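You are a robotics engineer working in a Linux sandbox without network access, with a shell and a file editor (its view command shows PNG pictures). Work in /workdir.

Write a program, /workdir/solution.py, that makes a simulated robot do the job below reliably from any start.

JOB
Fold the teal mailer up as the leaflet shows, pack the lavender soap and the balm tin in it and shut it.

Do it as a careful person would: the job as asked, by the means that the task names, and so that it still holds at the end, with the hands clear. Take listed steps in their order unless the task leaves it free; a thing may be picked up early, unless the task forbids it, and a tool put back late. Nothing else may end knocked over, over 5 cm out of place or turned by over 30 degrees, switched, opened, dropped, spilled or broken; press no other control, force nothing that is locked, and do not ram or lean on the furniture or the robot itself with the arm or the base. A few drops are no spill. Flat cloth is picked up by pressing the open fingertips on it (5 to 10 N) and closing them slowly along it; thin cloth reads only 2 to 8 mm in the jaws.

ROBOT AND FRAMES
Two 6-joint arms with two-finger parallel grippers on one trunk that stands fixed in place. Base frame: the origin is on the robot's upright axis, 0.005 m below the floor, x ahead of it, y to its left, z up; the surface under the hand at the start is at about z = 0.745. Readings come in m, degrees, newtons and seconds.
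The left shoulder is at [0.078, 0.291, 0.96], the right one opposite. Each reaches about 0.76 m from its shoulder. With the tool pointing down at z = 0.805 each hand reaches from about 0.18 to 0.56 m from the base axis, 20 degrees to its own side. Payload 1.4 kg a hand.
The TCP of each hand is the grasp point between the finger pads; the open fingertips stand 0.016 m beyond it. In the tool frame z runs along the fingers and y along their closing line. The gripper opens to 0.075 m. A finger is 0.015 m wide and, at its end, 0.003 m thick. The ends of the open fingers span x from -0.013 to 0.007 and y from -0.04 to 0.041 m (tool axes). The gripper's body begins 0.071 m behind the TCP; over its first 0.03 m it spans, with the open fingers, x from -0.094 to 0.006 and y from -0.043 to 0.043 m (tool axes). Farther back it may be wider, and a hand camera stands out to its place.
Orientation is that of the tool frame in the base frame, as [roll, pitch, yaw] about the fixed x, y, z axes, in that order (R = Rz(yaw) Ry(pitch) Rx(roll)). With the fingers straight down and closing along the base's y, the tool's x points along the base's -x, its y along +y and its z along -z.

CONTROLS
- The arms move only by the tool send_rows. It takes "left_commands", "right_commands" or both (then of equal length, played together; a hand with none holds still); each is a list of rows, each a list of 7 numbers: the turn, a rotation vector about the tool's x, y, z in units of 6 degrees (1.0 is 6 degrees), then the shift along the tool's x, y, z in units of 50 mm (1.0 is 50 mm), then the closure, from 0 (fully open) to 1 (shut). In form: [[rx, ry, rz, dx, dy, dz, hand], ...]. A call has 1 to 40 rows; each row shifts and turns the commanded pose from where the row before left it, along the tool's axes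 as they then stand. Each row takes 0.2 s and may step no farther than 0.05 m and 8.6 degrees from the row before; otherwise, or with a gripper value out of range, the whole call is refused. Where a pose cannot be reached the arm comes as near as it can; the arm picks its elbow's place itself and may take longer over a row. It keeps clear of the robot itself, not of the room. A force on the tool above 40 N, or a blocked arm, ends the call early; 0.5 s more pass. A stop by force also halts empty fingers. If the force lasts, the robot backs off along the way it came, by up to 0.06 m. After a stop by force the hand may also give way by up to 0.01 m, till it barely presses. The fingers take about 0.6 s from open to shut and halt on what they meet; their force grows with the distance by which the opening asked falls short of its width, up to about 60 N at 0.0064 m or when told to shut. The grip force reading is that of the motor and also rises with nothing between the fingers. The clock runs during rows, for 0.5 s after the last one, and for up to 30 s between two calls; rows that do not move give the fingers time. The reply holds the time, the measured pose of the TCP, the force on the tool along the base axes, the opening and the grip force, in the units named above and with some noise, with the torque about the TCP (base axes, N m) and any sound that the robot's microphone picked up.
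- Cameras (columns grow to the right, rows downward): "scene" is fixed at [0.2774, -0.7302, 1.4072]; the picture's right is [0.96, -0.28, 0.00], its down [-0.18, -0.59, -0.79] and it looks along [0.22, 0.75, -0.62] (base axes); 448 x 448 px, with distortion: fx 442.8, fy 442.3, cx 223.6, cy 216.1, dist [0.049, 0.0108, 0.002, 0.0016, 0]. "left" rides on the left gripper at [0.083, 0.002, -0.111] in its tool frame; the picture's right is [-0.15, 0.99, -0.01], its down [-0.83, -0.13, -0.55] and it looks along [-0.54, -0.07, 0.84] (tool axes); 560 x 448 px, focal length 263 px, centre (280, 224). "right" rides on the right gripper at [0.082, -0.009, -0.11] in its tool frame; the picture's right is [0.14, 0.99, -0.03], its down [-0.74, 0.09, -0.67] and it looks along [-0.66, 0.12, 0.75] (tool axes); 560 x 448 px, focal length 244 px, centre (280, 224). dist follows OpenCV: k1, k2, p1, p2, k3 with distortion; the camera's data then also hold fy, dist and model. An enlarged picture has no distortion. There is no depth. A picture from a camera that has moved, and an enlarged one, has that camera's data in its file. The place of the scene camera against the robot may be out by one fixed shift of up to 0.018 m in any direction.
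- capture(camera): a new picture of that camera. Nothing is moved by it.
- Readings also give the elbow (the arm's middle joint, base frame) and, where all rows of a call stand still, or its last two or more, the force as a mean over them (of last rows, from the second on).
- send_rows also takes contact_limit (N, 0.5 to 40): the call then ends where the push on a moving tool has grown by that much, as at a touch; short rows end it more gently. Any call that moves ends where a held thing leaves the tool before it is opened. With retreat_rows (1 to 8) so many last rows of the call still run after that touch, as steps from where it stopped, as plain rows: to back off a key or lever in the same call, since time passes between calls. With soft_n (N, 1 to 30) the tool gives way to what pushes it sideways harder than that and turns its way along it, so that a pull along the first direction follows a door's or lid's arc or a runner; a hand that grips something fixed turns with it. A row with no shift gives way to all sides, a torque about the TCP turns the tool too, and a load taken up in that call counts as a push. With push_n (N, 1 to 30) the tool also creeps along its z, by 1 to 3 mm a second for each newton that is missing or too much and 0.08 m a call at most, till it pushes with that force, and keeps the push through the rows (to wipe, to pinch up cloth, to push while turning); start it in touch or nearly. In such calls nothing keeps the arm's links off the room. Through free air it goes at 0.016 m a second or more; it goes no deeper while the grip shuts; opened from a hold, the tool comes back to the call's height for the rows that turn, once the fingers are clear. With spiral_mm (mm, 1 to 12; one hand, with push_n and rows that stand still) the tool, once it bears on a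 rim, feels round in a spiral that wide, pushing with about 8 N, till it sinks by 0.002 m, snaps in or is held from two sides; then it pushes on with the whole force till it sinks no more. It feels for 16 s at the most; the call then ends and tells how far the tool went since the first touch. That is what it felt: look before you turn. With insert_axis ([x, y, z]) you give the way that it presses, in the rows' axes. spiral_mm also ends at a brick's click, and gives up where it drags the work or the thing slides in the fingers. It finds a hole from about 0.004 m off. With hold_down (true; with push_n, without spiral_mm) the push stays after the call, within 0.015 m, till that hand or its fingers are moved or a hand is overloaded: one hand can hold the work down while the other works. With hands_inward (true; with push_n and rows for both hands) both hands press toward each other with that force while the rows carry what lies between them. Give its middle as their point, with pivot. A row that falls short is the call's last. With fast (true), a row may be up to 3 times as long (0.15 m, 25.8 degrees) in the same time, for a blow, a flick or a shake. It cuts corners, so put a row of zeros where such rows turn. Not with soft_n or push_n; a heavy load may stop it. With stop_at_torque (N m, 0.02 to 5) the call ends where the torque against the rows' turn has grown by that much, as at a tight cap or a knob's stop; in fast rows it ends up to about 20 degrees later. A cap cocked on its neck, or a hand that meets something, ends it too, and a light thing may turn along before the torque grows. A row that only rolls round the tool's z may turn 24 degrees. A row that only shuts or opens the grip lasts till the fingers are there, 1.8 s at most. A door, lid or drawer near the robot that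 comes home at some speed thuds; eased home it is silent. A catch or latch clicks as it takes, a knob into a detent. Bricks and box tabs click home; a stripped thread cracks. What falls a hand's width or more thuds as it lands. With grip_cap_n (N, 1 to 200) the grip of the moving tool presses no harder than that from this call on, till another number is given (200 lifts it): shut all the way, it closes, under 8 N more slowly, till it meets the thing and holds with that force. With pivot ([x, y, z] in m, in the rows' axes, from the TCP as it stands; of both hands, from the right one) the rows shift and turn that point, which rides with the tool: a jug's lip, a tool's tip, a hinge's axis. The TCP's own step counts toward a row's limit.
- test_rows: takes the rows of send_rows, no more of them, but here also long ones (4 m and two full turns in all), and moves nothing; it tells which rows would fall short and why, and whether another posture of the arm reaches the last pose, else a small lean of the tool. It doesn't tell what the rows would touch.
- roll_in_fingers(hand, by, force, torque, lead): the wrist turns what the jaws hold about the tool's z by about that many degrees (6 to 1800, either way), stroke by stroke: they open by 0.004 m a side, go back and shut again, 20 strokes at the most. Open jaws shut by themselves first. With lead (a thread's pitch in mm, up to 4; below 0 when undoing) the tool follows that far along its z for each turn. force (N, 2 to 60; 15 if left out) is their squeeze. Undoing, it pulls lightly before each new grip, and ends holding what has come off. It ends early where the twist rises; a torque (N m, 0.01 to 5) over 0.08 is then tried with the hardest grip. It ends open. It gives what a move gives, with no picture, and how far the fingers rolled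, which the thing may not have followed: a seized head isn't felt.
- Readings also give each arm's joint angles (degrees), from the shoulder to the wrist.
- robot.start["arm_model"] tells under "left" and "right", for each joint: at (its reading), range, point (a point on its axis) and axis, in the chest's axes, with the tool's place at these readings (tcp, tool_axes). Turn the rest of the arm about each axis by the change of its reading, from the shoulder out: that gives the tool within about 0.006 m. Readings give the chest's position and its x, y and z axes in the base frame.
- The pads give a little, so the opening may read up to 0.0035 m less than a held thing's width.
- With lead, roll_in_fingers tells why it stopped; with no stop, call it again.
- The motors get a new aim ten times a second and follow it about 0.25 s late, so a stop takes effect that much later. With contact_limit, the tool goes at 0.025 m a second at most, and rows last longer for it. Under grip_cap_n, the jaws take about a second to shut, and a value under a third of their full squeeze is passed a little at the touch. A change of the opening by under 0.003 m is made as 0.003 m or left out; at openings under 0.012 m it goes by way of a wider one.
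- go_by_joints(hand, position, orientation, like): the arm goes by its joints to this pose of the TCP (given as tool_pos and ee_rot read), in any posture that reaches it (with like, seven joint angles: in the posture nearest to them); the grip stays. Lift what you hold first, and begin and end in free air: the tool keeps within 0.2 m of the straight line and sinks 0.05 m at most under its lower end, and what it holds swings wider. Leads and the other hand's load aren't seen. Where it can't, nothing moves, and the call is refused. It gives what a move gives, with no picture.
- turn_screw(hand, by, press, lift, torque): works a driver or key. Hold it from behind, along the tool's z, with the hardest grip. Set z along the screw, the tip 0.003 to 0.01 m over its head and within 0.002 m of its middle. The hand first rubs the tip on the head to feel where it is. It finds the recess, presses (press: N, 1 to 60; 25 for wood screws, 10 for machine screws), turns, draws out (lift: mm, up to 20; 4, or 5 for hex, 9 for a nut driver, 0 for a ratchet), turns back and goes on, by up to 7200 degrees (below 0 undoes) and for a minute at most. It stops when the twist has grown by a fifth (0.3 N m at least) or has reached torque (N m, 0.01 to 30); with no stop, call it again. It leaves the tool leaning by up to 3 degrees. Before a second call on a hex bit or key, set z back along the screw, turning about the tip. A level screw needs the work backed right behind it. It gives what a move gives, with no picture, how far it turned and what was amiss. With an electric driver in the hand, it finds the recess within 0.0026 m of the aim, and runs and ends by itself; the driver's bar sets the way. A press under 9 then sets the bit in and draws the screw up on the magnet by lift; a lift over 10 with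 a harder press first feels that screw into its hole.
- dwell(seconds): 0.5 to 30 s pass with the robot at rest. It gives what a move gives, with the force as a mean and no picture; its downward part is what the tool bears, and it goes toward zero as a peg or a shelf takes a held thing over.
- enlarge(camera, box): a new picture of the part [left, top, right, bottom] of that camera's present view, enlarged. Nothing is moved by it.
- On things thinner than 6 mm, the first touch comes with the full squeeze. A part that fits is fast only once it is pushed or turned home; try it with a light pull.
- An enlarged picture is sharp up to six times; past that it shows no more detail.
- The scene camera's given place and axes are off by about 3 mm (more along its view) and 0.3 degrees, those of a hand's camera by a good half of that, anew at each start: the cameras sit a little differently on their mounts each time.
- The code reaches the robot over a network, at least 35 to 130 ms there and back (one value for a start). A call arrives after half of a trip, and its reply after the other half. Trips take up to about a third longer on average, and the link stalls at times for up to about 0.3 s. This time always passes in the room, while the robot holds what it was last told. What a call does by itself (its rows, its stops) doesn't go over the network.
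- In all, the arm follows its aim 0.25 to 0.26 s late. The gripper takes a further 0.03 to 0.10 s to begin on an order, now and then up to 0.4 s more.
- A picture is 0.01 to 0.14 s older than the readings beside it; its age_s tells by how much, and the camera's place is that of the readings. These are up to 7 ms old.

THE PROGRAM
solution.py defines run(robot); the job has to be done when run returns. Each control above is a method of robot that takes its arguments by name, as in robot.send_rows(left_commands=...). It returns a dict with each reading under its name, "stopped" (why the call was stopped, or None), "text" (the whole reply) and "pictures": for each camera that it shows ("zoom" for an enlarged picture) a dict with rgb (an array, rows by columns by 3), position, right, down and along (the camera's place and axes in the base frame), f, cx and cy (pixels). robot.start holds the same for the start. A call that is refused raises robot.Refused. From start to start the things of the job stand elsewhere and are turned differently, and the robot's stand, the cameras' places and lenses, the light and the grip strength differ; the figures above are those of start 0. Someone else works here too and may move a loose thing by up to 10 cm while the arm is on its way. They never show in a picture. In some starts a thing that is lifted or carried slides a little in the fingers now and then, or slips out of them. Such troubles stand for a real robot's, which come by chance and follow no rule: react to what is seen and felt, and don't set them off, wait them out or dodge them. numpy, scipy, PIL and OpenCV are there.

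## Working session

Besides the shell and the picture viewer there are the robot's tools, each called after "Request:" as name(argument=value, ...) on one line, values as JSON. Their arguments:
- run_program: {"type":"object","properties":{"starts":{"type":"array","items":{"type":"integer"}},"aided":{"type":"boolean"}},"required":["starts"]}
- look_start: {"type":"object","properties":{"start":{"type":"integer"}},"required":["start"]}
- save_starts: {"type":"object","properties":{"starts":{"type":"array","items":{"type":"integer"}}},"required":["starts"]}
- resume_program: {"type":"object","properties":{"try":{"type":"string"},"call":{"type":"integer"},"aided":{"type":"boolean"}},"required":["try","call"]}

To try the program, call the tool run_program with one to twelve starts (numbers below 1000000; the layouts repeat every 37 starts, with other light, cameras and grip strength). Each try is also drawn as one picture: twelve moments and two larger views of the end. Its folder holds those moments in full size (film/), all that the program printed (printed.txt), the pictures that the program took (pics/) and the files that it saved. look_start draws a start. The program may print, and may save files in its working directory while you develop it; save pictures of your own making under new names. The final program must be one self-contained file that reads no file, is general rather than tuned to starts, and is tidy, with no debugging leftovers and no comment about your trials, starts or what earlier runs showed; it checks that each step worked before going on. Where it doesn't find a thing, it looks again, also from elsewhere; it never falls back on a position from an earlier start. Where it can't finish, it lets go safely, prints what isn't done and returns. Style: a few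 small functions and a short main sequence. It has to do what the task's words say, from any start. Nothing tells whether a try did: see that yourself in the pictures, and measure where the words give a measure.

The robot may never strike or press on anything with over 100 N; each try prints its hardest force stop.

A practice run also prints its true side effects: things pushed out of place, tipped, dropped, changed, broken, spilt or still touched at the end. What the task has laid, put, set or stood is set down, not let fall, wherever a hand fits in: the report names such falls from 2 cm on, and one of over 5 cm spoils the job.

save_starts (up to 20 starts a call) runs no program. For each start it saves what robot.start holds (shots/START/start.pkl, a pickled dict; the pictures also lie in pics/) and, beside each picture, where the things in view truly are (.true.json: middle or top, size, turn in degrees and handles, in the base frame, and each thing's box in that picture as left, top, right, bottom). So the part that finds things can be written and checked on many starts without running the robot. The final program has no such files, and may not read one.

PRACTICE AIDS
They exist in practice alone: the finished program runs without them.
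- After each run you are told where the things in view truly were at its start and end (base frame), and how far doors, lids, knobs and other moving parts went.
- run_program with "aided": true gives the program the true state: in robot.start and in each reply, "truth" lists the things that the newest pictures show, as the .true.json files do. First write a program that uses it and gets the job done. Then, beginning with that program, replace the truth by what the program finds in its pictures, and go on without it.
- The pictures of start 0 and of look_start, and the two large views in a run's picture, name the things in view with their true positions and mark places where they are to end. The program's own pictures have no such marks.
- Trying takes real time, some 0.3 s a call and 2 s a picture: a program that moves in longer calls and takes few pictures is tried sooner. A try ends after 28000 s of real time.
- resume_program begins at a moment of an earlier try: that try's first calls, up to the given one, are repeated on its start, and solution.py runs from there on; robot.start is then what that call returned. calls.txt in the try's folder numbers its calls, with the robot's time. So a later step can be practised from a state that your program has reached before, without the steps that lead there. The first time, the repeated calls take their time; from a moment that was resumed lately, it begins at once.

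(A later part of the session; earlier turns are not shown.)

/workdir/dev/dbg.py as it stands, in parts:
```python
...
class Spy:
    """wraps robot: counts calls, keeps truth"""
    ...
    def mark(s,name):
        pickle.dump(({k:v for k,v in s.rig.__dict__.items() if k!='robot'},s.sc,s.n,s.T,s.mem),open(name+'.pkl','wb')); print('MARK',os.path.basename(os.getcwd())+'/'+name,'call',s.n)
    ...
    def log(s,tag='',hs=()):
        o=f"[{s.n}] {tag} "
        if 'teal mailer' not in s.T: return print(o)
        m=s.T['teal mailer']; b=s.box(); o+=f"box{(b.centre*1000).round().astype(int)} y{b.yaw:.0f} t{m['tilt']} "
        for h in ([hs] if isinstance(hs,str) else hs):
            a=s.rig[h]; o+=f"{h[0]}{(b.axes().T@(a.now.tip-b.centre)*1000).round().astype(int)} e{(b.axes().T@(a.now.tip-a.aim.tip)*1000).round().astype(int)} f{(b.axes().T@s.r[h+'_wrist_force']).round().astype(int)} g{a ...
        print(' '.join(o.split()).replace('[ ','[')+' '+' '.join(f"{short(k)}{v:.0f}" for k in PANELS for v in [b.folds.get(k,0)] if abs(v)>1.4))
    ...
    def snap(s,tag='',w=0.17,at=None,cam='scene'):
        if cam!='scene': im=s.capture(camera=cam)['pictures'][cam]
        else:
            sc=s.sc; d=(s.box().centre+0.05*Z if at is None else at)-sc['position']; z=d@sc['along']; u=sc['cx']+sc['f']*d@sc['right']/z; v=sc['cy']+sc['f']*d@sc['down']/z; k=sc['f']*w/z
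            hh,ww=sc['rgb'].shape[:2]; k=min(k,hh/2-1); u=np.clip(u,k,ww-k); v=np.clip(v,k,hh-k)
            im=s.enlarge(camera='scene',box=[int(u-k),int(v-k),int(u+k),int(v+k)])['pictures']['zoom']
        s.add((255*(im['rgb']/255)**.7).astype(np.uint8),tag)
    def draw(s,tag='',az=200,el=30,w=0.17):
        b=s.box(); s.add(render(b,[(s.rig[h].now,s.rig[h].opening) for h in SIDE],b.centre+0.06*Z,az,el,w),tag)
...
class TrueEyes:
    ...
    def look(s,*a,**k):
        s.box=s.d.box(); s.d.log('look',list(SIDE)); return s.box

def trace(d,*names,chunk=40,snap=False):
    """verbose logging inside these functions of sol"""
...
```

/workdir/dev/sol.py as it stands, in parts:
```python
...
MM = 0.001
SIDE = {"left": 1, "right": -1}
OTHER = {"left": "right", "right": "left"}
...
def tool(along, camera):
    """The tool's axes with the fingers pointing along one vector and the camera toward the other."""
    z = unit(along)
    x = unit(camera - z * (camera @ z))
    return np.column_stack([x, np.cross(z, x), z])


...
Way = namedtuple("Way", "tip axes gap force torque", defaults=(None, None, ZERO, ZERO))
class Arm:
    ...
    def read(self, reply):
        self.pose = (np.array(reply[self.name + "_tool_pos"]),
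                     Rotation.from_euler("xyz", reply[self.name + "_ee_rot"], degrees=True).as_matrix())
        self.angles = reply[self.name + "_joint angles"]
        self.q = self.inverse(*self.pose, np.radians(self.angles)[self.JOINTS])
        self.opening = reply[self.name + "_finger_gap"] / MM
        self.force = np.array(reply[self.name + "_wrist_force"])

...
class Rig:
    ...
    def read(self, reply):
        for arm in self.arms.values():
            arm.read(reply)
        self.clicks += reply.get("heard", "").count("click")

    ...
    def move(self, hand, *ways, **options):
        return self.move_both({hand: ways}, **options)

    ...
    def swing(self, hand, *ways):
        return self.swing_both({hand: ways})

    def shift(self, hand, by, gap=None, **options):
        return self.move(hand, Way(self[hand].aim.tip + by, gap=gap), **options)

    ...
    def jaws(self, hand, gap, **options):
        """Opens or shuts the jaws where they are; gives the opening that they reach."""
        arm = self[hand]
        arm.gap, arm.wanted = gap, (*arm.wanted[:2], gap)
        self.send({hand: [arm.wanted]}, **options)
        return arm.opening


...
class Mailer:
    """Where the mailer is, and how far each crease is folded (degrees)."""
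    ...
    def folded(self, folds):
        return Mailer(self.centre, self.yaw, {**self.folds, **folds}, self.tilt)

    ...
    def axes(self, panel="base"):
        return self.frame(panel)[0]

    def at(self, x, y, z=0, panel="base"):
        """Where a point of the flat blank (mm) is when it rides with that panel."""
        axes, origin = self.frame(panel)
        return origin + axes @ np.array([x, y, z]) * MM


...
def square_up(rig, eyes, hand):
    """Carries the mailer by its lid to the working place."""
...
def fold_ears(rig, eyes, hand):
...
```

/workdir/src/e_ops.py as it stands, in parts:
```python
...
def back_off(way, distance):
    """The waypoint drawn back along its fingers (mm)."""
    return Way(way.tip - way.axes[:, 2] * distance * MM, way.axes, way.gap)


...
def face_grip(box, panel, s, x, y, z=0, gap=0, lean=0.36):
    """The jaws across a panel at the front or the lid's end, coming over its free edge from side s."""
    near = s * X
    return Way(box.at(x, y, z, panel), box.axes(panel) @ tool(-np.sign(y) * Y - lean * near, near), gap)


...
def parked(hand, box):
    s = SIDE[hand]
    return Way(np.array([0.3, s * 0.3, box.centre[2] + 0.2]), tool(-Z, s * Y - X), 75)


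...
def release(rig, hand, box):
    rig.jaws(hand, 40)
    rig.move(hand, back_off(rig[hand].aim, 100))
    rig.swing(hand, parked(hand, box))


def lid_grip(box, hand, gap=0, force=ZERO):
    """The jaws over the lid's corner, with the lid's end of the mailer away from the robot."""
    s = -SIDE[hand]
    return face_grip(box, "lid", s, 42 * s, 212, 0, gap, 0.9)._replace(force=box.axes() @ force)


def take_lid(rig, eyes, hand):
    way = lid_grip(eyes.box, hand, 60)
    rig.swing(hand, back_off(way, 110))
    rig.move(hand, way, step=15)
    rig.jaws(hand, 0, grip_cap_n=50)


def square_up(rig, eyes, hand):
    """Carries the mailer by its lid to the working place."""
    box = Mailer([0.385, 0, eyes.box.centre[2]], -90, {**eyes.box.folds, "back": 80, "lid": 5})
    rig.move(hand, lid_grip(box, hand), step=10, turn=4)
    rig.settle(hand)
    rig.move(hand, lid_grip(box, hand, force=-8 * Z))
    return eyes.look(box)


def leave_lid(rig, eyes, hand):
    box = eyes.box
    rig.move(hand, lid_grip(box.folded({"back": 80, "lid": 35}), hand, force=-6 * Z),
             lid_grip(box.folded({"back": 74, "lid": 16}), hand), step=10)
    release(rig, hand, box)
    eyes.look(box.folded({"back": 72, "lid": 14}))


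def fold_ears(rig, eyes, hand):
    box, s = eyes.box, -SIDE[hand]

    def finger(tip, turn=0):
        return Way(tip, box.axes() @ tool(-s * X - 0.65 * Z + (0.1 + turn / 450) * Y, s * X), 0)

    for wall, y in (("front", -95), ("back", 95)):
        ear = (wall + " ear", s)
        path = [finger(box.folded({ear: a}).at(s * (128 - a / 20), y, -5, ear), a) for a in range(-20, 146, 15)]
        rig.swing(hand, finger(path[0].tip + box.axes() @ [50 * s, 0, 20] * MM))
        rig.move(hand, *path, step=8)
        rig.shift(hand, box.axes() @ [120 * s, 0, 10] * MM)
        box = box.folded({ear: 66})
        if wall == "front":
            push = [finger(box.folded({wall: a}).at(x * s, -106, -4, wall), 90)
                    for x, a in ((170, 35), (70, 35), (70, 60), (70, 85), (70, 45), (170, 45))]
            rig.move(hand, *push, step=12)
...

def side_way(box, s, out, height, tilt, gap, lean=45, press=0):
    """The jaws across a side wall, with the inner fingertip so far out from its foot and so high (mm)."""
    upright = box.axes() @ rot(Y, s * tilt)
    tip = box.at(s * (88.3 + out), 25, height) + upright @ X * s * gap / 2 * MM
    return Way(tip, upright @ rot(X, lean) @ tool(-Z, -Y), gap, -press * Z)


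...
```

```bash
cd /workdir && cat dev/dbg.py dev/geo.py dev/build.py
```

```text
import sys,os,builtins,pickle; sys.path.insert(0,'/workdir/dev')
import sol
from geo import *
def print(*a):
    if 'runs' not in os.getcwd(): return builtins.print(*a)
    for f in ('log.txt','/workdir/tmp/log.txt'):
        with open(f,'a') as o: builtins.print(*a,file=o)
NAMES={'front wall':'front','back wall':'back','lid':'lid','tuck flap':'tuck'}
for w,s in(('left',-1),('right',1)):
    for a,b in(('front ear','front ear'),('back ear','back ear'),('outer wall','outer'),('wall top','top'),('inner wall','inner'),('lid wing','wing')): NAMES[w+' '+a]=(b,s)
def short(k): return k[0].upper() if isinstance(k,str) else ''.join(w[0] for w in k[0].split())+'+-'[k[1]<0]
class Spy:
    """wraps robot: counts calls, keeps truth"""
    def __init__(s,robot,state=None):
        open('/workdir/tmp/log.txt','w').close(); s.robot=robot; s.start=robot.start; s.Refused=robot.Refused; s.pics=[]; s.verbose=False; s.chunk=40; s.n=0; s.T={}; s.mem={}; s.r=robot.start
        if state:
            arms,s.sc,s.n,s.T,s.mem=pickle.load(open('/workdir/runs/'+state+'.pkl','rb')); s.rig=Rig.__new__(Rig); s.rig.__dict__.update(arms); s.rig.robot=s; s.rig.__dict__.setdefault('clicks',0); [a.__dict__.setdefault('wanted',(*a.command,a.gap)) for a in s.rig.arms.values()]
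        else: s.sc=robot.start['pictures']['scene']; s.rig=Rig(s)
        s.take(robot.start)
    def take(s,r):
        for t in r.get('truth') or []: s.T[t['name']]=t
    def __getattr__(s,name):
        def call(**kw):
            n=max([len(v) for k,v in kw.items() if k.endswith('_commands')]+[0])
            if n>s.chunk:
                for i in range(0,n,s.chunk):
                    r=call(**{k:v[i:i+s.chunk] if k.endswith('_commands') else v for k,v in kw.items()})
                    if r['stopped']: break
                return r
            r=getattr(s.robot,name)(**kw); s.n+=1; s.take(r)
            if 'left_tool_pos' in r: s.r=r
            ex={k:v for k,v in r.items() if not(k.startswith(('left_','right_','chest','left joints','right joints','stopped in')) or k in('text','time_s','truth','pictures','stops so far')) and v}
            if ex: print('   #',s.n,str(ex)[:260])
            if s.verbose and name=='send_rows': [a.read(r) for a in s.rig.arms.values()]; s.log('.',[h for h in SIDE if h+'_commands' in kw])
            return r
        return call
    def mark(s,name):
        pickle.dump(({k:v for k,v in s.rig.__dict__.items() if k!='robot'},s.sc,s.n,s.T,s.mem),open(name+'.pkl','wb')); print('MARK',os.path.basename(os.getcwd())+'/'+name,'call',s.n)
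    def box(s):
        m=s.T['teal mailer']; b=Mailer(m['centre'],m['yaw'],{NAMES[k[12:]]:t['now'] for k,t in s.T.items() if 'now' in t})
        P=[(b.at(*PANELS[NAMES[t['name'][12:]]][1]+([0,np.mean([min(p[1] for p in PANELS[NAMES[t['name'][12:]]][3]),max(p[1] for p in PANELS[NAMES[t['name'][12:]]][3])]),0] if not isinstance(NAMES[t['name'][12:]],str) else 0),NAMES[t['name'][12:]]),t['pivot']) for t in s.r.get('truth') or [] if 'now' in t and 'ear' not in t['name'] and 'wing' not in t['name']]
        if len(P)>2 and m['tilt']<2:
            a,c=(np.array([b.centre]+[p[i] for p in P]) for i in(0,1)); a0,c0=a-a.mean(0),c-c.mean(0)
            d=np.clip(np.degrees(np.cross(a0,c0)[:,2].sum()/(a0[:,:2]**2).sum()),-.5,.5); b.yaw+=d
        return b
    def log(s,tag='',hs=()):
        o=f"[{s.n}] {tag} "
        if 'teal mailer' not in s.T: return print(o)
        m=s.T['teal mailer']; b=s.box(); o+=f"box{(b.centre*1000).round().astype(int)} y{b.yaw:.0f} t{m['tilt']} "
        for h in ([hs] if isinstance(hs,str) else hs):
            a=s.rig[h]; o+=f"{h[0]}{(b.axes().T@(a.now.tip-b.centre)*1000).round().astype(int)} e{(b.axes().T@(a.now.tip-a.aim.tip)*1000).round().astype(int)} f{(b.axes().T@s.r[h+'_wrist_force']).round().astype(int)} g{a.opening:.1f} "
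        print(' '.join(o.split()).replace('[ ','[')+' '+' '.join(f"{short(k)}{v:.0f}" for k in PANELS for v in [b.folds.get(k,0)] if abs(v)>1.4))
    def add(s,I,tag):
        I=cv2.resize(I,(int(I.shape[1]*336/I.shape[0]),336),interpolation=cv2.INTER_AREA); c=(I.shape[1]-336)//2; I=np.ascontiguousarray(I[:,c:c+336]); cv2.putText(I,f'{s.n} {tag}',(3,14),0,0.5,(255,0,0),1)
        s.pics.append(I); k=(len(s.pics)-1)//12
        for d in('','/workdir/tmp/'): sheet(s.pics[12*k:],f'{d}sheet{k}.png')
    def snap(s,tag='',w=0.17,at=None,cam='scene'):
        if cam!='scene': im=s.capture(camera=cam)['pictures'][cam]
        else:
            sc=s.sc; d=(s.box().centre+0.05*Z if at is None else at)-sc['position']; z=d@sc['along']; u=sc['cx']+sc['f']*d@sc['right']/z; v=sc['cy']+sc['f']*d@sc['down']/z; k=sc['f']*w/z
            hh,ww=sc['rgb'].shape[:2]; k=min(k,hh/2-1); u=np.clip(u,k,ww-k); v=np.clip(v,k,hh-k)
            im=s.enlarge(camera='scene',box=[int(u-k),int(v-k),int(u+k),int(v+k)])['pictures']['zoom']
        s.add((255*(im['rgb']/255)**.7).astype(np.uint8),tag)
    def draw(s,tag='',az=200,el=30,w=0.17):
        b=s.box(); s.add(render(b,[(s.rig[h].now,s.rig[h].opening) for h in SIDE],b.centre+0.06*Z,az,el,w),tag)
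def calibrate_dev(d,m):
    import model
    rig=d.rig; obs=[]
    for h in SIDE:
        for w in view_poses(rig[h],m):
            rig.swing(h,w); im=d.capture(camera=h)['pictures'][h]; C=model.camR(im); f=model.fitflat(im,C.T@m.axes(),C.T@(m.centre-im['position']))
            if f and f[3]>80 and f[4]<1: obs.append((h,rig[h].q.copy(),rig[h].heading.copy(),im,f))
            else: print('bad view',h,f and f[3:5])
        rig.swing(h,park(h,m))
    MU=np.r_[Arm.USUAL_ERRORS,np.zeros(6)]; SD=np.r_[1,1,1,2,2,2,0.08,0.04,0.04,0.2,0.2,0.3,0.2,0.3,[0.2]*3,[2]*3]; n=20; rows=[];ys=[]; c=m.centre;B=m.axes()
    for h,q,side,im,f in obs:
        a=rig[h]; R,t,info=f[:3]; C=model.camR(im); Ct=B@R.T; pt=c-Ct@t; dR=Ct@C.T
        p,Rt=a.forward(q)[:2]; tip=p+Rt@a.TIP; lever=tip-im['position']; e=np.r_[pt+dR@lever-tip,rotvec(dR)]
        M=np.zeros((6,2*n+4)); k=list(SIDE).index(h)*n; g=np.radians(1)
        M[:,k:k+n]=np.hstack([a.jacobian(q)@a.error_terms(q,side),np.vstack([np.cross(Rt.T,lever).T,Rt])*g,np.vstack([Rt,0*Rt])*1e-3])
        M[:3,-4:-1]=-np.eye(3)*1e-3; M[:,-1]=-np.r_[np.cross(Z,tip-c),Z]*g
        G=np.block([[Ct@np.cross(np.eye(3),C.T@lever).T,Ct],[Ct,np.zeros((3,3))]])
        S=G@np.linalg.inv(info)@G.T+np.diag([0.0006**2]*3+[np.radians(.13)**2]*3); L=np.linalg.inv(np.linalg.cholesky(S)); rows.append(L@M); ys.append(L@e)
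    rows=np.array(rows); ys=np.array(ys); mu=np.r_[MU,MU,0,0,0,0]; sd=np.r_[SD,SD,.5,.5,.5,.3]; w=np.ones(len(ys))
    for it in range(5):
        M=(rows*w[:,None,None]).reshape(-1,len(mu)); y=(ys*w[:,None]).ravel()
        x=mu+np.linalg.solve(M.T@M+np.diag(sd**-2.),M.T@(y-M@mu)); r=np.linalg.norm(ys-rows@x,axis=1); w=1/np.sqrt(1+(r/5)**2)
    for i,h in enumerate(SIDE): rig[h].errors=x[i*n:i*n+14]; rig[h].mount=x[i*n+14:i*n+20]; print(h,np.round(x[i*n:i*n+n],2).tolist())
    print('box',x[-4:],'res',r)
def park(h,m): s=SIDE[h]; return Way(np.array([.3,s*.3,m.centre[2]+.2]),tool(-Z,-X+s*Y),75)
def view_poses(arm,m):
    s=SIDE[arm.name]; out=[]
    for y,x,hgt,az,side,fwd in((.22,.37,.14,180,45,0),(.12,.42,.12,170,25,15),(.15,.33,.15,120,0,0),(.2,.42,.16,70,25,0),(.05,.3,.14,150,0,15),(.03,.36,.13,90,0,0),(-.02,.4,.13,200,20,20),(.06,.33,.13,190,-25,15)):
        R=rot(X,-s*side)@rot(Y,-fwd)@tool(-Z,rot(Z,s*az)@X); w=Way(np.array([x,s*y,m.centre[2]+hgt]),R,75)
        if arm.margin(w.tip,R)>3: out.append(w)
        else: print('unreachable view',y,x)
    return out
class TrueEyes:
    def __init__(s,d): s.d=d; s.box=d.box()
    def look(s,*a,**k):
        s.box=s.d.box(); s.d.log('look',list(SIDE)); return s.box

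def trace(d,*names,chunk=40,snap=False):
    """verbose logging inside these functions of sol"""
    for n in names:
        def w(*a,f=getattr(sol,n),n=n,**k):
            old=d.verbose,d.chunk; d.verbose,d.chunk=True,chunk; print('>',n)
            try: return f(*a,**k)
            finally:
                d.verbose,d.chunk=old
                if snap: d.snap(n)
        setattr(sol,n,w)
# offline geometry: gripper point clouds, clearance, simple renderer
import sys; sys.path.insert(0,'/workdir/dev')
from sol import *
import pickle
from scipy.spatial import ConvexHull, cKDTree
np.set_printoptions(precision=1,suppress=True,linewidth=200)
def boxv(x,y,z): return np.array([(a,b,c) for a in x for b in y for c in z],float)
def cyl(c,ax,r,h,n=12):
    F=tool(np.array(ax,float),np.array([.3,.5,.8])); t=np.arange(n)*2*np.pi/n
    return np.array([np.array(c)+F@[r*np.cos(a),r*np.sin(a),k*h/2] for a in t for k in(-1,1)])
def parts(gap):
    g=gap/2; P={}
    for s in(1,-1):
        P['f%d'%s]=np.array([(x,s*(g+k*t),z) for x,z,t in((6,16,3),(-7,16,3),(6,-12,6),(-35,-12,6)) for k in(0,1)],float)
        P['F%d'%s]=np.array([(x,s*(g+k*t),z) for x,z,t in((6,-12,6),(-35,-12,6),(6,-60,18),(-62,-38,14),(-80,-60,18)) for k in(0,1)],float)
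    P['plate']=boxv((-96,6),(-45,45),(-60,-85)); P['motor']=cyl((-44,0,-130),Z,30,90); P['cam']=boxv((77,103),(-16,16),(-109,-135)); P['brk']=boxv((0,80),(-8,8),(-128,-136))
    P['wrist']=cyl((-44,0,-190),X,32,80)
    return P
def solids(way,gap): return {k:way.tip+(v*MM-Arm.TIP)@way.axes.T for k,v in parts(gap).items()}
def inpoly(poly,p): return np.array([cv2.pointPolygonTest(np.array(poly,'f'),(float(x),float(y)),False)>=0 for x,y in p])
_PP={}
def panelpts(k):
    if k not in _PP:
        a=np.array(PANELS[k][3],float); g=np.mgrid[a[:,0].min():a[:,0].max():4,a[:,1].min():a[:,1].max():4].reshape(2,-1).T
        e=np.vstack([np.linspace(p,q,int(np.linalg.norm(q-p)/3)+2) for p,q in zip(a,np.roll(a,-1,0))]); g=np.vstack([g[inpoly(a,g)],e]); _PP[k]=np.c_[g,0*g[:,0]]*MM
    return _PP[k]
def sd(v,P): E=ConvexHull(v).equations; return (P@E[:,:3].T+E[:,3]).max(1)
def nm(k): return k if isinstance(k,str) else k[0]+'+-'[k[1]<0]
def clear(way,gap,m,z0,lim=6):
    S=solids(way,gap); out=[]
    for k,v in S.items():
        d=(v[:,2].min()-z0)/MM
        if d<lim: out.append(f'{k}:table {d:.0f}')
        if m:
            for p in PANELS:
                R,t=m.frame(p); d=sd(v,panelpts(p)@R.T+t).min()/MM-1.5
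                if d<lim: out.append(f'{k}:{nm(p)} {d:.0f}')
    return out
def dense(v):
    h=ConvexHull(v); w=np.random.default_rng(0).dirichlet([.4]*3,30); return np.vstack([v]+[w@v[t] for t in h.simplices])
def between(w1,g1,w2,g2):
    A=solids(w1,g1);B=solids(w2,g2)
    return min((round(sd(a,dense(b)).min()/MM),k,j) for k,a in A.items() for j,b in B.items())
def render(m,hands,at,az=200,el=30,w=0.25,n=336,z0=None):
    d=-rot(Z,az)@rot(Y,-el)@X; r=unit(np.cross(d,Z)); C=np.column_stack([r,np.cross(d,r),d]); T=[]
    pr=lambda P:((np.array(P)-at)@C)*[n/2/w,n/2/w,1]+[n/2,n/2,0]
    if m:
        for k,v in PANELS.items():
            nr=m.axes(k)[:,2]; T.append(([m.at(x,y,0,k) for x,y in v[3]],nr,(90,200,200) if nr@d<0 else (40,150,110),1))
    for (way,gap),col in zip(hands,((200,130,110),(130,130,220))):
        for v in solids(way,gap).values():
            h=ConvexHull(v); T+=[(v[t],e[:3],col,0) for t,e in zip(h.simplices,h.equations) if e[:3]@d<0]
    I=np.full((n,n,3),235,np.uint8); D=np.full((n,n),9.); yy,xx=np.mgrid[:n,:n]
    for P,nr,col,edge in T:
        u=pr(P); M=np.zeros((n,n),np.uint8); q=(u[:,:2]*16).astype(np.int32); cv2.fillPoly(M,[q],1,shift=4)
        if edge: cv2.polylines(M,[q],True,2,shift=4)
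        k=M>0; a=np.linalg.lstsq(np.c_[u[:,:2],np.ones(len(u))],u[:,2],rcond=None)[0]; z=np.clip(a[0]*xx[k]+a[1]*yy[k]+a[2],u[:,2].min(),u[:,2].max())-(M[k]==2)*.001
        ok=z<D[k]; i,j=yy[k][ok],xx[k][ok]; D[i,j]=z[ok]; I[i,j]=np.where((M[i,j]==2)[:,None],20,np.array(col)*(0.55+0.45*abs(nr@unit(d-Z+.4*r))))
    return I
def sheet(ims,path='/workdir/tmp/a.png',cols=4):
    ims=list(ims)+[0*ims[0]]*(-len(ims)%cols if len(ims)>cols else 0)
    cv2.imwrite(path,np.vstack([np.hstack(ims[i:i+cols]) for i in range(0,len(ims),cols)])[...,::-1])
def arms(s=0):
    r=pickle.load(open(f'/workdir/shots/{s}/start.pkl','rb')); return {h:Arm(h,r) for h in SIDE}
import glob
src=''.join(open(f).read() for f in sorted(glob.glob('/workdir/src/*.py')))
open('/workdir/dev/sol.py','w').write(src)
```

```bash
cd /workdir && cat runs/056_start0/log.txt; cat runs/056_start0/calls.txt | tail -40 | cut -c1-150; cat dev/model.py
```

```text
[110] look box[372 75 747] y164 t0 l[84 -95 92] e[0 -1 1] f[0 0 -1] g0.0 r[-14 7 -10] e[14 6 -10] f[0 1 24] g0.0 
[118] look box[372 74 747] y164 t0 l[-22 -127 55] e[6 -4 -4] f[-1 0 0] g0.0 r[-17 3 -6] e[11 3 -6] f[0 7 26] g0.0 F15
[127] look box[371 47 747] y-168 t0 l[-22 -66 34] e[-2 1 1] f[-1 0 1] g2.3 r[142 326 200] e[1 1 0] f[-1 0 1] g74.5 F71
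MARK 056_start0/a call 127
[136] look box[372 47 747] y-167 t0 l[-22 -66 34] e[-1 1 1] f[-1 -1 5] g2.3 r[-23 257 147] e[-2 7 -1] f[-1 0 -1] g0.0 F72 L16
[145] look box[375 48 748] y-166 t1 l[13 -263 198] e[-1 -1 -1] f[1 -2 -1] g75.1 r[37 77 157] e[-9 -2 5] f[-1 -1 0] g2.0 F70 B80 L4
MARK 056_start0/b call 145
[150] look box[385 -8 750] y-89 t2 l[-311 -81 195] e[-2 -1 -2] f[1 -3 0] g75.1 r[33 79 152] e[-2 4 0] f[3 -1 8] g2.0 F70 B74 L11
[157] look box[386 -4 748] y-90 t1 l[-178 37 54] e[-2 -1 -2] f[0 1 -2] g0.0 r[36 83 150] e[-1 9 -4] f[2 -1 5] g2.0 F73 B70 L16 fe-5 be-66
[161] look box[388 -7 747] y-91 t0 l[-179 33 55] e[-1 -2 -1] f[0 0 -1] g0.0 r[293 -87 199] e[-1 -2 -2] f[-1 1 0] g75.1 F72 B63 L4 fe-5 be-66
MARK 056_start0/c call 162
126 245.2 s send_rows
127 247.4 s send_rows
128 250.4 s send_rows
129 252.2 s send_rows
130 253.0 s send_rows
131 253.8 s send_rows
132 255.7 s send_rows
133 258.1 s send_rows
134 266.8 s send_rows
135 271.2 s send_rows
136 272.6 s send_rows
137 275.9 s send_rows
138 278.7 s send_rows
139 280.0 s send_rows
140 282.1 s send_rows
141 290.9 s send_rows
142 293.4 s send_rows
143 294.5 s send_rows
144 295.9 s send_rows
145 298.6 s send_rows
146 303.3 s send_rows
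147 304.1 s send_rows
148 305.1 s send_rows
149 306.0 s send_rows
150 306.8 s send_rows
151 309.7 s send_rows
152 316.2 s send_rows
153 317.8 s send_rows
154 324.7 s send_rows
155 326.6 s send_rows
156 333.1 s send_rows
157 334.9 s send_rows
158 337.6 s send_rows
159 338.6 s send_rows
160 340.0 s send_rows
161 342.4 s send_rows
162 342.5 s enlarge
163 345.6 s send_rows
164 348.3 s send_rows
165 349.1 s send_rows
import numpy as np, cv2
from scipy.spatial.transform import Rotation as Ro
from scipy.ndimage import map_coordinates
from kin import rodr
def mirror(h): return h+[(-x,y) for x,y in h[::-1]]
PAN={'base':(None,None,None,mirror([(88.3,-56.5),(88.3,56.5)])),
 'F':('base',(0,-56.5),(-1,0),mirror([(4,-111.3),(9,-115),(11,-121.5),(85,-121.5),(85,-56.5)])),
 'B':('base',(0,56.5),(1,0),mirror([(85,56.5),(85,121.4)])),
 'L':('B',(0,121.4),(1,0),mirror([(77,121.4),(77,231.1)])),
 'T':('L',(0,231.1),(1,0),mirror([(72.3,231.1),(72.3,270),(70.5,278),(66.5,284.5),(60,288.7),(52,290.3)]))}
for k,s in (('l',-1),('r',1)):
    def side(p): return [(s*x,y) for x,y in p][::s]
    ear=[(85,60),(134,60),(137.5,64),(137.5,103.5),(113,117.3),(85,119.3)]
    PAN[k+'be']=('B',(s*85,0),(0,-s),side(ear))
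    PAN[k+'fe']=('F',(s*85,0),(0,-s),side([(x,-y) for x,y in ear[::-1]]))
    PAN[k+'o']=('base',(s*88.3,0),(0,-s),side([(88.3,-57.8),(153.3,-57.8),(153.3,57.8),(88.3,57.8)]))
    PAN[k+'t']=(k+'o',(s*153.3,0),(0,-s),side([(153.3,-53.5),(160,-53.5),(160,53.5),(153.3,53.5)]))
    PAN[k+'i']=(k+'t',(s*160,0),(0,-s),side([(160,-53.3),(223.5,-50.5),(223.5,50.5),(160,53.3)]))
    PAN[k+'w']=('L',(s*77,0),(0,-s),side([(77,124.5),(95,130),(104,135.6),(116,147.3),(132.7,171),(132.7,205.3),(77,224.5)]))
def frames(ang):
    T={}
    for k,(par,pv,ax,_) in PAN.items():
        if par is None: T[k]=(np.eye(3),np.zeros(3)); continue
        r=rodr((*ax,0),np.radians(ang.get(k,0))); p=np.array([*pv,0])/1000; R,t=T[par]; T[k]=(R@r,t+R@(p-r@p))
    return T
def inside(poly,p):
    a=np.array(poly,float); b=np.roll(a,-1,0); x,y=p[:,:1],p[:,1:2]
    with np.errstate(divide='ignore',invalid='ignore'):
        return (((a[:,1]>y)!=(b[:,1]>y))&(x<a[:,0]+(y-a[:,1])*(b[:,0]-a[:,0])/(b[:,1]-a[:,1]))).sum(1)%2==1
def outline(step=4):
    P=[];N=[]
    for k,(_,_,_,poly) in PAN.items():
        a=np.array(poly,float)
        for p,q in zip(a,np.roll(a,-1,0)):
            L=np.linalg.norm(q-p); n=max(1,int(L/step)); t=(q-p)/L
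            for i in range(n): P.append(p+(q-p)*(i+.5)/n); N.append([t[1],-t[0]])
    P=np.array(P);N=np.array(N); ok=np.ones(len(P),bool)
    for k,v in PAN.items():
        for d in (1,5): ok&=~inside(v[3],P+d*N)
    return np.c_[P[ok],np.full(ok.sum(),1.5)]/1000,np.c_[N[ok],np.zeros(ok.sum())]
def camR(im): return np.column_stack([im['right'],im['down'],im['along']])
def proj(im,pc):
    x,y=pc[...,0]/pc[...,2],pc[...,1]/pc[...,2]
    if 'dist' in im:
        k1,k2,p1,p2,k3=im['dist']; r=x*x+y*y; g=1+r*(k1+r*(k2+r*k3)); x,y=x*g+2*p1*x*y+p2*(r+2*x*x),y*g+p1*(r+2*y*y)+2*p2*x*y
    return np.stack([im['cx']+im['f']*x,im['cy']+im.get('fy',im['f'])*y],-1)-0.5
def tealness(rgb):
    I=cv2.GaussianBlur(rgb.astype('f'),(0,0),0.7); return (I[...,1]-I[...,0])/(I[...,1]+I[...,0]+10), I
OUT=outline()
def fitflat(im,R,t,ranges=(40,25,12,6,4)):
    """R,t: box->camera"""
    T,I=tealness(im['rgb']); D=I[...,1]-I[...,0]; P,N=OUT; h,w=T.shape
    for rg in ranges:
        pc=P@R.T+t; u=proj(im,pc); tg=np.cross([0,0,1],N); d=proj(im,(P+1e-3*tg)@R.T+t)-u; n=np.c_[d[:,1],-d[:,0]]; n/=np.linalg.norm(n,axis=1)[:,None]
        n*=np.sign(np.sum(n*(proj(im,(P+1e-3*N)@R.T+t)-u),1))[:,None]
        s=np.arange(-rg-6,rg+6.01,0.5); U=u[:,None]+s[None,:,None]*n[:,None]
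        pr=map_coordinates(T,[U[...,1],U[...,0]],order=1,cval=0); dd=map_coordinates(I[...,1]+I[...,2]-2*I[...,0],[U[...,1],U[...,0]],order=1,cval=0)
        k=np.arange(12,len(s)-12); g=dd[:,k-1]-dd[:,k+1]; ok=(pr[:,k-5]>0.15)&(pr[:,k+11]<-0.05)
        sc=np.where(ok,g,0)*np.exp(-(s[k]/rg)**2/2); j=sc.argmax(1); v=(sc.max(1)>3)&(pc[:,2]>0.03)
        tgt=(u+s[k][j][:,None]*n)[v]; nv=n[v]; Pv=P[v]
        if v.sum()<20: return None
        for it in range(6):
            def res(x): return np.sum((proj(im,(Pv@R.T+t)@Ro.from_rotvec(x[:3]).as_matrix().T+x[3:])-tgt)*nv,1)
            r=res(np.zeros(6)); J=np.stack([(res(e*1e-5)-r)/1e-5 for e in np.eye(6)],1); W=1/(1+(r/(rg/6))**2)
            A=(J.T*W)@J; x=-np.linalg.solve(A+np.diag([10]*3+[100]*3)*rg**2,(J.T*W)@r); Q=Ro.from_rotvec(x[:3]).as_matrix(); R=Q@R; t=Q@t+x[3:]
    return R,t,A,int(v.sum()),float(np.median(np.abs(r))),(Pv,tgt,nv,r)
```

```bash
cd /workdir && cat > solution.py <<'E'
import sys; sys.path.insert(0,'/workdir/dev')
from dbg import *
def run(robot):
    d=Spy(robot,'056_start0/b'); rig=d.rig; eyes=TrueEyes(d)
    square_up(rig,eyes,'right'); d.mark('a')
    trace(d,'fold_ears',chunk=3,snap=True)
    sol.fold_ears(rig,eyes,'left'); d.draw()
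E
python3 dev/build.py
```

```text
(no output)
```

Request:
resume_program(try="056_start0", call=145, aided=true)

```text
start 0: the program ran to its end; ended at 355 s after 47 calls; force stops 0; side effects: gift lid is still touched; gift flap is still touched; picture: runs/057_start0/film.png
truly, at the start (base frame, m): teal mailer middle [0.424, 0.087, 0.747], turned 111.0 degrees; lavender soap middle [0.304, -0.266, 0.756], turned 176.0 degrees; teal mailer inside top [0.421, 0.086, 0.748], turned 111.0 degrees; balm tin middle [0.436, 0.391, 0.754], turned -72.0 degrees; teal mailer right back ear middle [0.304, 0.159, 0.747], turned to 0.0 degrees (shut 90.0, open 0.0); teal mailer right lid wing middle [0.224, 0.119, 0.747], turned to 0.0 degrees (shut 90.0, open 0.0); teal mailer right outer wall middle [0.382, 0.201, 0.747], turned to -0.0 degrees (shut 90.0, open 0.0); teal mailer right wall top middle [0.369, 0.234, 0.747], turned to 0.0 degrees (shut 90.0, open 0.0); teal mailer back wall middle [0.341, 0.056, 0.747], turned to -0.0 degrees (shut 90.0, open 0.0); teal mailer left lid wing middle [0.295, -0.07, 0.747], turned to 0.0 degrees (shut 90.0, open 0.0); teal mailer right inner wall middle [0.357, 0.267, 0.747], turned to 0.0 degrees (shut 90.0, open 0.0); teal mailer lid middle [0.259, 0.025, 0.747], turned to -0.0 degrees (shut 90.0, open 0.0); teal mailer tuck flap middle [0.181, -0.005, 0.747], turned to -0.0 degrees (shut 90.0, open 0.0); teal mailer left back ear middle [0.381, -0.047, 0.747], turned to 0.0 degrees (shut 90.0, open 0.0); teal mailer right front ear middle [0.468, 0.221, 0.747], turned to -0.0 degrees (shut 90.0, open 0.0); teal mailer front wall middle [0.507, 0.119, 0.747], turned to 0.0 degrees (shut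 90.0, open 0.0)
truly, at the end (base frame, m): teal mailer middle [0.401, -0.021, 0.747], turned -91.0 degrees; lavender soap middle [0.475, -0.416, 0.756], turned 143.0 degrees; teal mailer inside top [0.405, -0.021, 0.748], turned -91.0 degrees; balm tin middle [0.436, 0.391, 0.754], turned -72.0 degrees; teal mailer tuck flap middle [0.441, -0.022, 0.922], turned to 0.7 degrees (shut 90.0, open 0.0); teal mailer left inner wall middle [0.404, 0.171, 0.747], turned to 0.1 degrees (shut 90.0, open 0.0); teal mailer lid middle [0.421, -0.022, 0.841], turned to -65.8 degrees (shut 90.0, open 0.0); teal mailer left wall top middle [0.403, 0.136, 0.747], turned to 0.1 degrees (shut 90.0, open 0.0); teal mailer right lid wing middle [0.419, -0.123, 0.841], turned to 0.0 degrees (shut 90.0, open 0.0); teal mailer left outer wall middle [0.403, 0.1, 0.747], turned to 0.1 degrees (shut 90.0, open 0.0); teal mailer left back ear middle [0.438, 0.088, 0.77], turned to -11.0 degrees (shut 90.0, open 0.0); teal mailer left lid wing middle [0.424, 0.079, 0.84], turned to -5.8 degrees (shut 90.0, open 0.0); teal mailer left front ear middle [0.341, 0.089, 0.778], turned to 11.3 degrees (shut 90.0, open 0.0); teal mailer back wall middle [0.432, -0.022, 0.767], turned to 141.5 degrees (shut 90.0, open 0.0); teal mailer right back ear middle [0.435, -0.131, 0.77], turned to -11.5 degrees (shut 90.0, open 0.0); teal mailer front wall middle [0.334, -0.02, 0.777], turned to 71.0 degrees (shut 90.0, open 0.0)
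truly, parts that move: teal mailer right back ear turns from 90 (shut) to 0 (open) degrees: 0 at the start, -12.1 to 0.1 on the way, -11.5 at the end; teal mailer right lid wing turns from 90 (shut) to 0 (open) degrees: 0 at the start, 0 to 0 on the way, 0 at the end; teal mailer right outer wall turns from 90 (shut) to 0 (open) degrees: -0 at the start, -0.2 to 0.1 on the way, 0 at the end; teal mailer right wall top turns from 90 (shut) to 0 (open) degrees: 0 at the start, 0 to 0.1 on the way, 0.1 at the end; teal mailer back wall turns from 90 (shut) to 0 (open) degrees: -0 at the start, -1.4 to 142 on the way, 141.5 at the end; teal mailer left lid wing turns from 90 (shut) to 0 (open) degrees: 0 at the start, -20.1 to 3 on the way, -5.8 at the end; teal mailer right inner wall turns from 90 (shut) to 0 (open) degrees: 0 at the start, 0 to 0 on the way, 0 at the end; teal mailer lid turns from 90 (shut) to 0 (open) degrees: -0 at the start, -66 to 35.8 on the way, -65.8 at the end
```

```bash
cd /workdir && cat tmp/log.txt
```

```text
[150] look box[406 0 747] y-88 t0 l[-304 -97 199] e[-1 0 -1] f[0 -2 -1] g75.1 r[37 50 162] e[-7 -4 8] f[-1 0 14] g2.3 F71 B99 L-13
MARK 057_start0/a call 150
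> fold_ears
[151] . box[406 0 747] y-88 t0 l[-271 -84 132] e[-96 4 82] f[1 0 0] g45.5 F71 B129 L-49
[152] . box[406 0 747] y-88 t0 l[-231 -75 82] e[-57 13 32] f[-1 0 0] g2.0 F71 B136 L-57 be+-2
[153] . box[406 0 747] y-88 t0 l[-199 -84 53] e[-24 3 3] f[0 0 1] g0.0 F71 B136 L-57 be+-2 be--2
[154] . box[406 0 747] y-88 t0 l[-179 -94 46] e[-4 -7 -4] f[0 0 1] g0.0 F71 B137 L-58 be+-3 be--3
[155] . box[406 0 747] y-88 t0 l[-154 -90 40] e[-95 -45 -5] f[-1 0 0] g0.0 F71 B137 L-58 be+-3 be--3
[156] . box[406 0 747] y-88 t0 l[-134 -91 30] e[-75 -45 -14] f[-1 0 1] g0.0 F71 B137 L-58 be+-3 be--3
[157] . box[406 0 747] y-88 t0 l[-129 -77 32] e[-71 -32 -12] f[0 0 -1] g0.0 F71 B137 L-58 be+-4 be--4
[158] . box[406 0 747] y-88 t0 l[-128 -66 36] e[-69 -21 -8] f[0 -1 -1] g0.0 F73 B137 L-58 be+-4 fe-6 be--4
[159] . box[407 0 747] y-88 t0 l[-123 -56 39] e[-64 -10 -6] f[-1 -1 -1] g0.0 F82 B138 L-58 be+-4 fe-11 be--4
[160] . box[407 -1 747] y-88 t0 l[-114 -49 39] e[-54 -2 -5] f[-2 -1 0] g0.0 F88 B138 L-59 be+-4 fe-20 be--4
[161] . box[407 -1 747] y-88 t0 l[-101 -45 38] e[-42 1 -7] f[-2 -1 1] g0.0 F94 B138 L-60 be+-5 fe-29 be--5
[162] . box[407 -2 747] y-88 t0 l[-88 -52 33] e[-27 -5 -11] f[-3 -3 3] g0.0 F95 B139 L-60 be+-6 fe-27 be--6
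[163] . box[408 -4 747] y-88 t0 l[-74 -56 34] e[-11 -8 -11] f[-1 -2 1] g0.0 F98 B140 L-61 be+-7 fe-12 be--7
[164] . box[408 -4 747] y-88 t0 l[-66 -57 36] e[-3 -9 -8] f[1 0 1] g0.0 F96 B140 L-61 be+-8 fe-12 be--8
[165] . box[409 -4 747] y-89 t0 l[-136 -49 50] e[46 2 -5] f[0 1 -1] g0.0 F76 B140 L-61 be+-8 fe-11 be--8
[166] . box[409 -4 747] y-89 t0 l[-183 -55 52] e[-1 -3 -2] f[1 -1 -2] g0.0 F72 B140 L-61 be+-8 fe-11 be--8
[167] . box[409 -4 747] y-89 t0 l[-176 -81 38] e[-4 19 5] f[-1 0 1] g0.0 F72 B140 L-61 be+-8 fe-11 be--8
[168] . box[409 -4 747] y-89 t0 l[-173 -106 24] e[-1 -6 -8] f[-1 0 0] g0.0 F72 B140 L-61 be+-8 fe-11 be--8
[169] . box[409 -4 747] y-89 t0 l[-139 -107 23] e[33 -7 -9] f[0 1 2] g0.0 F72 B140 L-62 be+-9 fe-11 be--9
[170] . box[409 -4 747] y-89 t0 l[-105 -106 26] e[67 -6 -7] f[-1 0 2] g0.0 F72 B140 L-62 be+-9 fe-11 be--9
[171] . box[409 -4 747] y-89 t0 l[-72 -104 25] e[101 -4 -7] f[-1 0 2] g0.0 F72 B140 L-62 be+-9 fe-11 be--9
[172] . box[409 -4 747] y-89 t0 l[-75 -80 43] e[98 20 11] f[0 -1 -2] g0.0 F72 B140 L-62 be+-9 fe-11 be--9
[173] . box[409 -4 747] y-89 t0 l[-74 -92 33] e[98 8 1] f[-1 1 1] g0.0 F72 B140 L-62 be+-9 fe-11 be--9
[174] . box[409 -4 747] y-89 t0 l[-95 -100 29] e[77 0 -3] f[1 0 -2] g0.0 F72 B140 L-62 be+-9 fe-11 be--9
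[175] . box[409 -4 747] y-89 t0 l[-129 -99 29] e[44 0 -3] f[1 1 -2] g0.0 F72 B140 L-62 be+-9 fe-11 be--9
[176] . box[409 -4 747] y-89 t0 l[-164 -100 32] e[9 0 -1] f[1 0 -1] g0.0 F72 B140 L-62 be+-9 fe-11 be--9
[177] . box[409 -4 747] y-89 t0 l[-173 -100 30] e[-1 -1 -2] f[1 -1 -1] g0.0 F72 B140 L-62 be+-9 fe-11 be--9
[178] . box[409 -4 747] y-89 t0 l[-173 1 38] e[7 -63 -23] f[0 -1 0] g0.0 F72 B140 L-62 be+-9 fe-11 be--9
[179] . box[409 -4 747] y-89 t0 l[-181 71 60] e[-1 6 -1] f[0 -2 1] g0.0 F72 B141 L-62 be+-9 fe-11 be--9
[180] . box[409 -4 747] y-89 t0 l[-158 61 48] e[-95 39 14] f[0 -2 1] g0.0 F72 B141 L-62 be+-9 fe-11 be--9
[181] . box[409 -4 747] y-89 t0 l[-137 63 41] e[-74 41 7] f[-1 -2 1] g0.0 F72 B141 L-62 be+-9 fe-11 be--9
[182] . box[409 -4 747] y-89 t0 l[-134 51 36] e[-71 28 2] f[-1 1 -2] g0.0 F72 B141 L-62 be+-9 fe-11 be--9
[183] . box[409 -4 747] y-89 t0 l[-133 36 35] e[-70 14 1] f[0 2 -1] g0.0 F72 B141 L-62 be+-9 fe-11 be--10
[184] . box[409 -4 747] y-89 t0 l[-132 33 36] e[-69 10 1] f[-3 3 -1] g0.0 F72 B141 L-62 be+-10 fe-11 be--10
[185] . box[409 -5 747] y-89 t0 l[-122 29 39] e[-58 6 5] f[-5 2 0] g0.0 F72 B141 L-62 be+-10 fe-11 be--9 w-2
[186] . box[406 -13 747] y-90 t0 l[-122 29 38] e[-50 4 3] f[-6 1 1] g0.0 F72 B141 L-64 be+-11 fe-11 be--10 w-3
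[187] . box[404 -20 747] y-90 t0 l[-124 34 35] e[-45 8 1] f[-10 1 4] g0.0 F71 B142 L-66 be+-12 fe-11 be--11
[188] . box[404 -20 747] y-91 t0 l[-113 36 32] e[-33 11 -2] f[-10 -3 6] g0.0 F71 B141 L-65 be+-12 fe-11 be--9 w--12
[189] . box[403 -22 747] y-91 t0 l[-112 41 29] e[-30 15 -5] f[-10 -2 4] g0.0 F71 B142 L-66 be+-12 fe-11 be--9 w--20
[190] . box[401 -21 747] y-91 t0 l[-155 26 38] e[46 2 -6] f[-1 1 -1] g0.0 F71 B141 L-66 be+-12 fe-11 be--10 w--6
[191] . box[401 -21 747] y-91 t0 l[-203 24 42] e[-2 0 -2] f[0 0 -1] g0.0 F71 B142 L-66 be+-12 fe-11 be--11 w--6
[191] look box[401 -21 747] y-91 t0 l[-203 24 42] e[-2 0 -2] f[0 0 -1] g0.0 r[37 29 137] e[17 -31 -18] f[3 -1 9] g2.3 F71 B142 L-66 be+-12 fe-11 be--11 w--6
```

```bash
cd /workdir
python3 - <<'E'
import re
p='/workdir/src/e_ops.py'; s=open(p).read()
a=s.index('def take_lid'); b=s.index('def side_way')
s=s[:a]+'''def take_lid(rig, eyes, hand):
    """Takes the lid over from the other hand."""
    box = eyes.box
    way = face_grip(box, "lid", -SIDE[hand], -54 * SIDE[hand], 212, 0, 45, 0.9)
    rig.swing(hand, back_off(way, 110))
    rig.move(hand, way, step=15)
    rig.jaws(hand, 0, grip_cap_n=50)
    rig.move(OTHER[hand], rig[OTHER[hand]].now)
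    release(rig, OTHER[hand], box)


def square_up(rig, eyes, hand):
    """Carries the mailer by its lid to the working place."""
    box = Mailer([0.385, 0, eyes.box.centre[2]], -90, {**eyes.box.folds, "back": 84, "lid": 5})
    rig.move(hand, lid_grip(box, hand), step=10, turn=4)
    box = eyes.look(box).folded({"back": 84, "lid": 5})
    rig.move(hand, lid_grip(box, hand), lid_grip(box, hand, force=-4 * Z), step=5)
    return eyes.look(box)


def fold_ears(rig, eyes, hand):
    box, s = eyes.box, -SIDE[hand]
    for wall, y in (("front", -84), ("back", 84)):
        ear = (wall + " ear", s)

        def finger(angle):
            push = np.clip(angle / 15, 0, 1)
            bent = box.folded({ear: angle, "front": box.folds["front"] + 18 * push * np.cos(np.radians(angle))})
            return Way(bent.at(s * (126 - angle / 30), y, -4, ear),
                       box.axes() @ tool(-s * X - 0.8 * Z + (0.1 + angle / 450) * Y, s * X), 0, 2.3 * push * bent.axes(ear) @ Z)

        path = [finger(angle) for angle in range(-20, 146, 15)]
        rig.swing(hand, path[0]._replace(tip=path[0].tip + box.axes() @ [50 * s, 0, 20] * MM))
        rig.move(hand, *path, step=8)
        rig.shift(hand, box.axes() @ [120 * s, 0, 10] * MM)
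        box = box.folded({ear: 66})
    eyes.look(box)


'''+s[b:]
open(p,'w').write(s)
E
cat > solution.py <<'E'
import sys; sys.path.insert(0,'/workdir/dev')
from dbg import *
def run(robot):
    d=Spy(robot,'056_start0/b'); rig=d.rig; eyes=TrueEyes(d); d.log('start',list(SIDE))
    trace(d,'square_up',chunk=6)
    sol.square_up(rig,eyes,'right'); d.mark('a')
    trace(d,'fold_ears',chunk=6,snap=True)
    sol.fold_ears(rig,eyes,'left'); d.mark('b')
    rig.swing('left',parked('left',eyes.box)); take_lid(rig,eyes,'left'); eyes.look(); d.snap(); d.mark('c')
E
python3 dev/build.py
```

```text
(no output)
```

Request:
resume_program(try="056_start0", call=145, aided=true)

```text
start 0: the program ran to its end; ended at 349 s after 31 calls; force stops 0; side effects: gift lid is still touched; gift flap is still touched; gift left dust is still touched; picture: runs/058_start0/film.png
truly, at the start (base frame, m): teal mailer middle [0.424, 0.087, 0.747], turned 111.0 degrees; lavender soap middle [0.304, -0.266, 0.756], turned 176.0 degrees; teal mailer inside top [0.421, 0.086, 0.748], turned 111.0 degrees; balm tin middle [0.436, 0.391, 0.754], turned -72.0 degrees; teal mailer right back ear middle [0.304, 0.159, 0.747], turned to 0.0 degrees (shut 90.0, open 0.0); teal mailer right lid wing middle [0.224, 0.119, 0.747], turned to 0.0 degrees (shut 90.0, open 0.0); teal mailer right outer wall middle [0.382, 0.201, 0.747], turned to -0.0 degrees (shut 90.0, open 0.0); teal mailer right wall top middle [0.369, 0.234, 0.747], turned to 0.0 degrees (shut 90.0, open 0.0); teal mailer back wall middle [0.341, 0.056, 0.747], turned to -0.0 degrees (shut 90.0, open 0.0); teal mailer left lid wing middle [0.295, -0.07, 0.747], turned to 0.0 degrees (shut 90.0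, open 0.0); teal mailer right inner wall middle [0.357, 0.267, 0.747], turned to 0.0 degrees (shut 90.0, open 0.0); teal mailer lid middle [0.259, 0.025, 0.747], turned to -0.0 degrees (shut 90.0, open 0.0); teal mailer tuck flap middle [0.181, -0.005, 0.747], turned to -0.0 degrees (shut 90.0, open 0.0); teal mailer left back ear middle [0.381, -0.047, 0.747], turned to 0.0 degrees (shut 90.0, open 0.0); teal mailer right front ear middle [0.468, 0.221, 0.747], turned to -0.0 degrees (shut 90.0, open 0.0); teal mailer front wall middle [0.507, 0.119, 0.747], turned to 0.0 degrees (shut 90.0, open 0.0)
truly, at the end (base frame, m): teal mailer middle [0.4, -0.004, 0.747], turned -89.0 degrees; lavender soap middle [0.475, -0.416, 0.756], turned 143.0 degrees; teal mailer inside top [0.404, -0.004, 0.748], turned -89.0 degrees; balm tin middle [0.436, 0.391, 0.754], turned -72.0 degrees; teal mailer left lid wing middle [0.465, 0.098, 0.865], turned to 15.6 degrees (shut 90.0, open 0.0); teal mailer lid middle [0.474, -0.002, 0.865], turned to 13.8 degrees (shut 90.0, open 0.0); teal mailer tuck flap middle [0.475, -0.002, 0.948], turned to 0.9 degrees (shut 90.0, open 0.0); teal mailer left back ear middle [0.439, 0.091, 0.783], turned to 68.3 degrees (shut 90.0, open 0.0); teal mailer back wall middle [0.464, -0.002, 0.778], turned to 75.2 degrees (shut 90.0, open 0.0); teal mailer right lid wing middle [0.476, -0.103, 0.865], turned to 0.0 degrees (shut 90.0, open 0.0); teal mailer left front ear middle [0.344, 0.084, 0.786], turned to 78.8 degrees (shut 90.0, open 0.0); teal mailer left outer wall middle [0.396, 0.117, 0.747], turned to 0.3 degrees (shut 90.0, open 0.0); teal mailer left wall top middle [0.395, 0.153, 0.747], turned to 0.1 degrees (shut 90.0, open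 0.0); teal mailer front wall middle [0.325, -0.006, 0.774], turned to 56.2 degrees (shut 90.0, open 0.0); teal mailer left inner wall middle [0.395, 0.188, 0.747], turned to 0.1 degrees (shut 90.0, open 0.0); teal mailer right back ear middle [0.467, -0.112, 0.777], turned to -1.3 degrees (shut 90.0, open 0.0)
truly, parts that move: teal mailer right back ear turns from 90 (shut) to 0 (open) degrees: 0 at the start, -1.3 to 0 on the way, -1.3 at the end; teal mailer right lid wing turns from 90 (shut) to 0 (open) degrees: 0 at the start, 0 to 0 on the way, 0 at the end; teal mailer right outer wall turns from 90 (shut) to 0 (open) degrees: -0 at the start, -0 to 0.3 on the way, 0.2 at the end; teal mailer right wall top turns from 90 (shut) to 0 (open) degrees: 0 at the start, 0 to 0.1 on the way, 0.1 at the end; teal mailer back wall turns from 90 (shut) to 0 (open) degrees: -0 at the start, -0 to 86.3 on the way, 75.2 at the end; teal mailer left lid wing turns from 90 (shut) to 0 (open) degrees: 0 at the start, -1.1 to 96.3 on the way, 15.6 at the end; teal mailer right inner wall turns from 90 (shut) to 0 (open) degrees: 0 at the start, 0 to 0 on the way, 0 at the end; teal mailer lid turns from 90 (shut) to 0 (open) degrees: -0 at the start, -0 to 14.6 on the way, 13.8 at the end
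```

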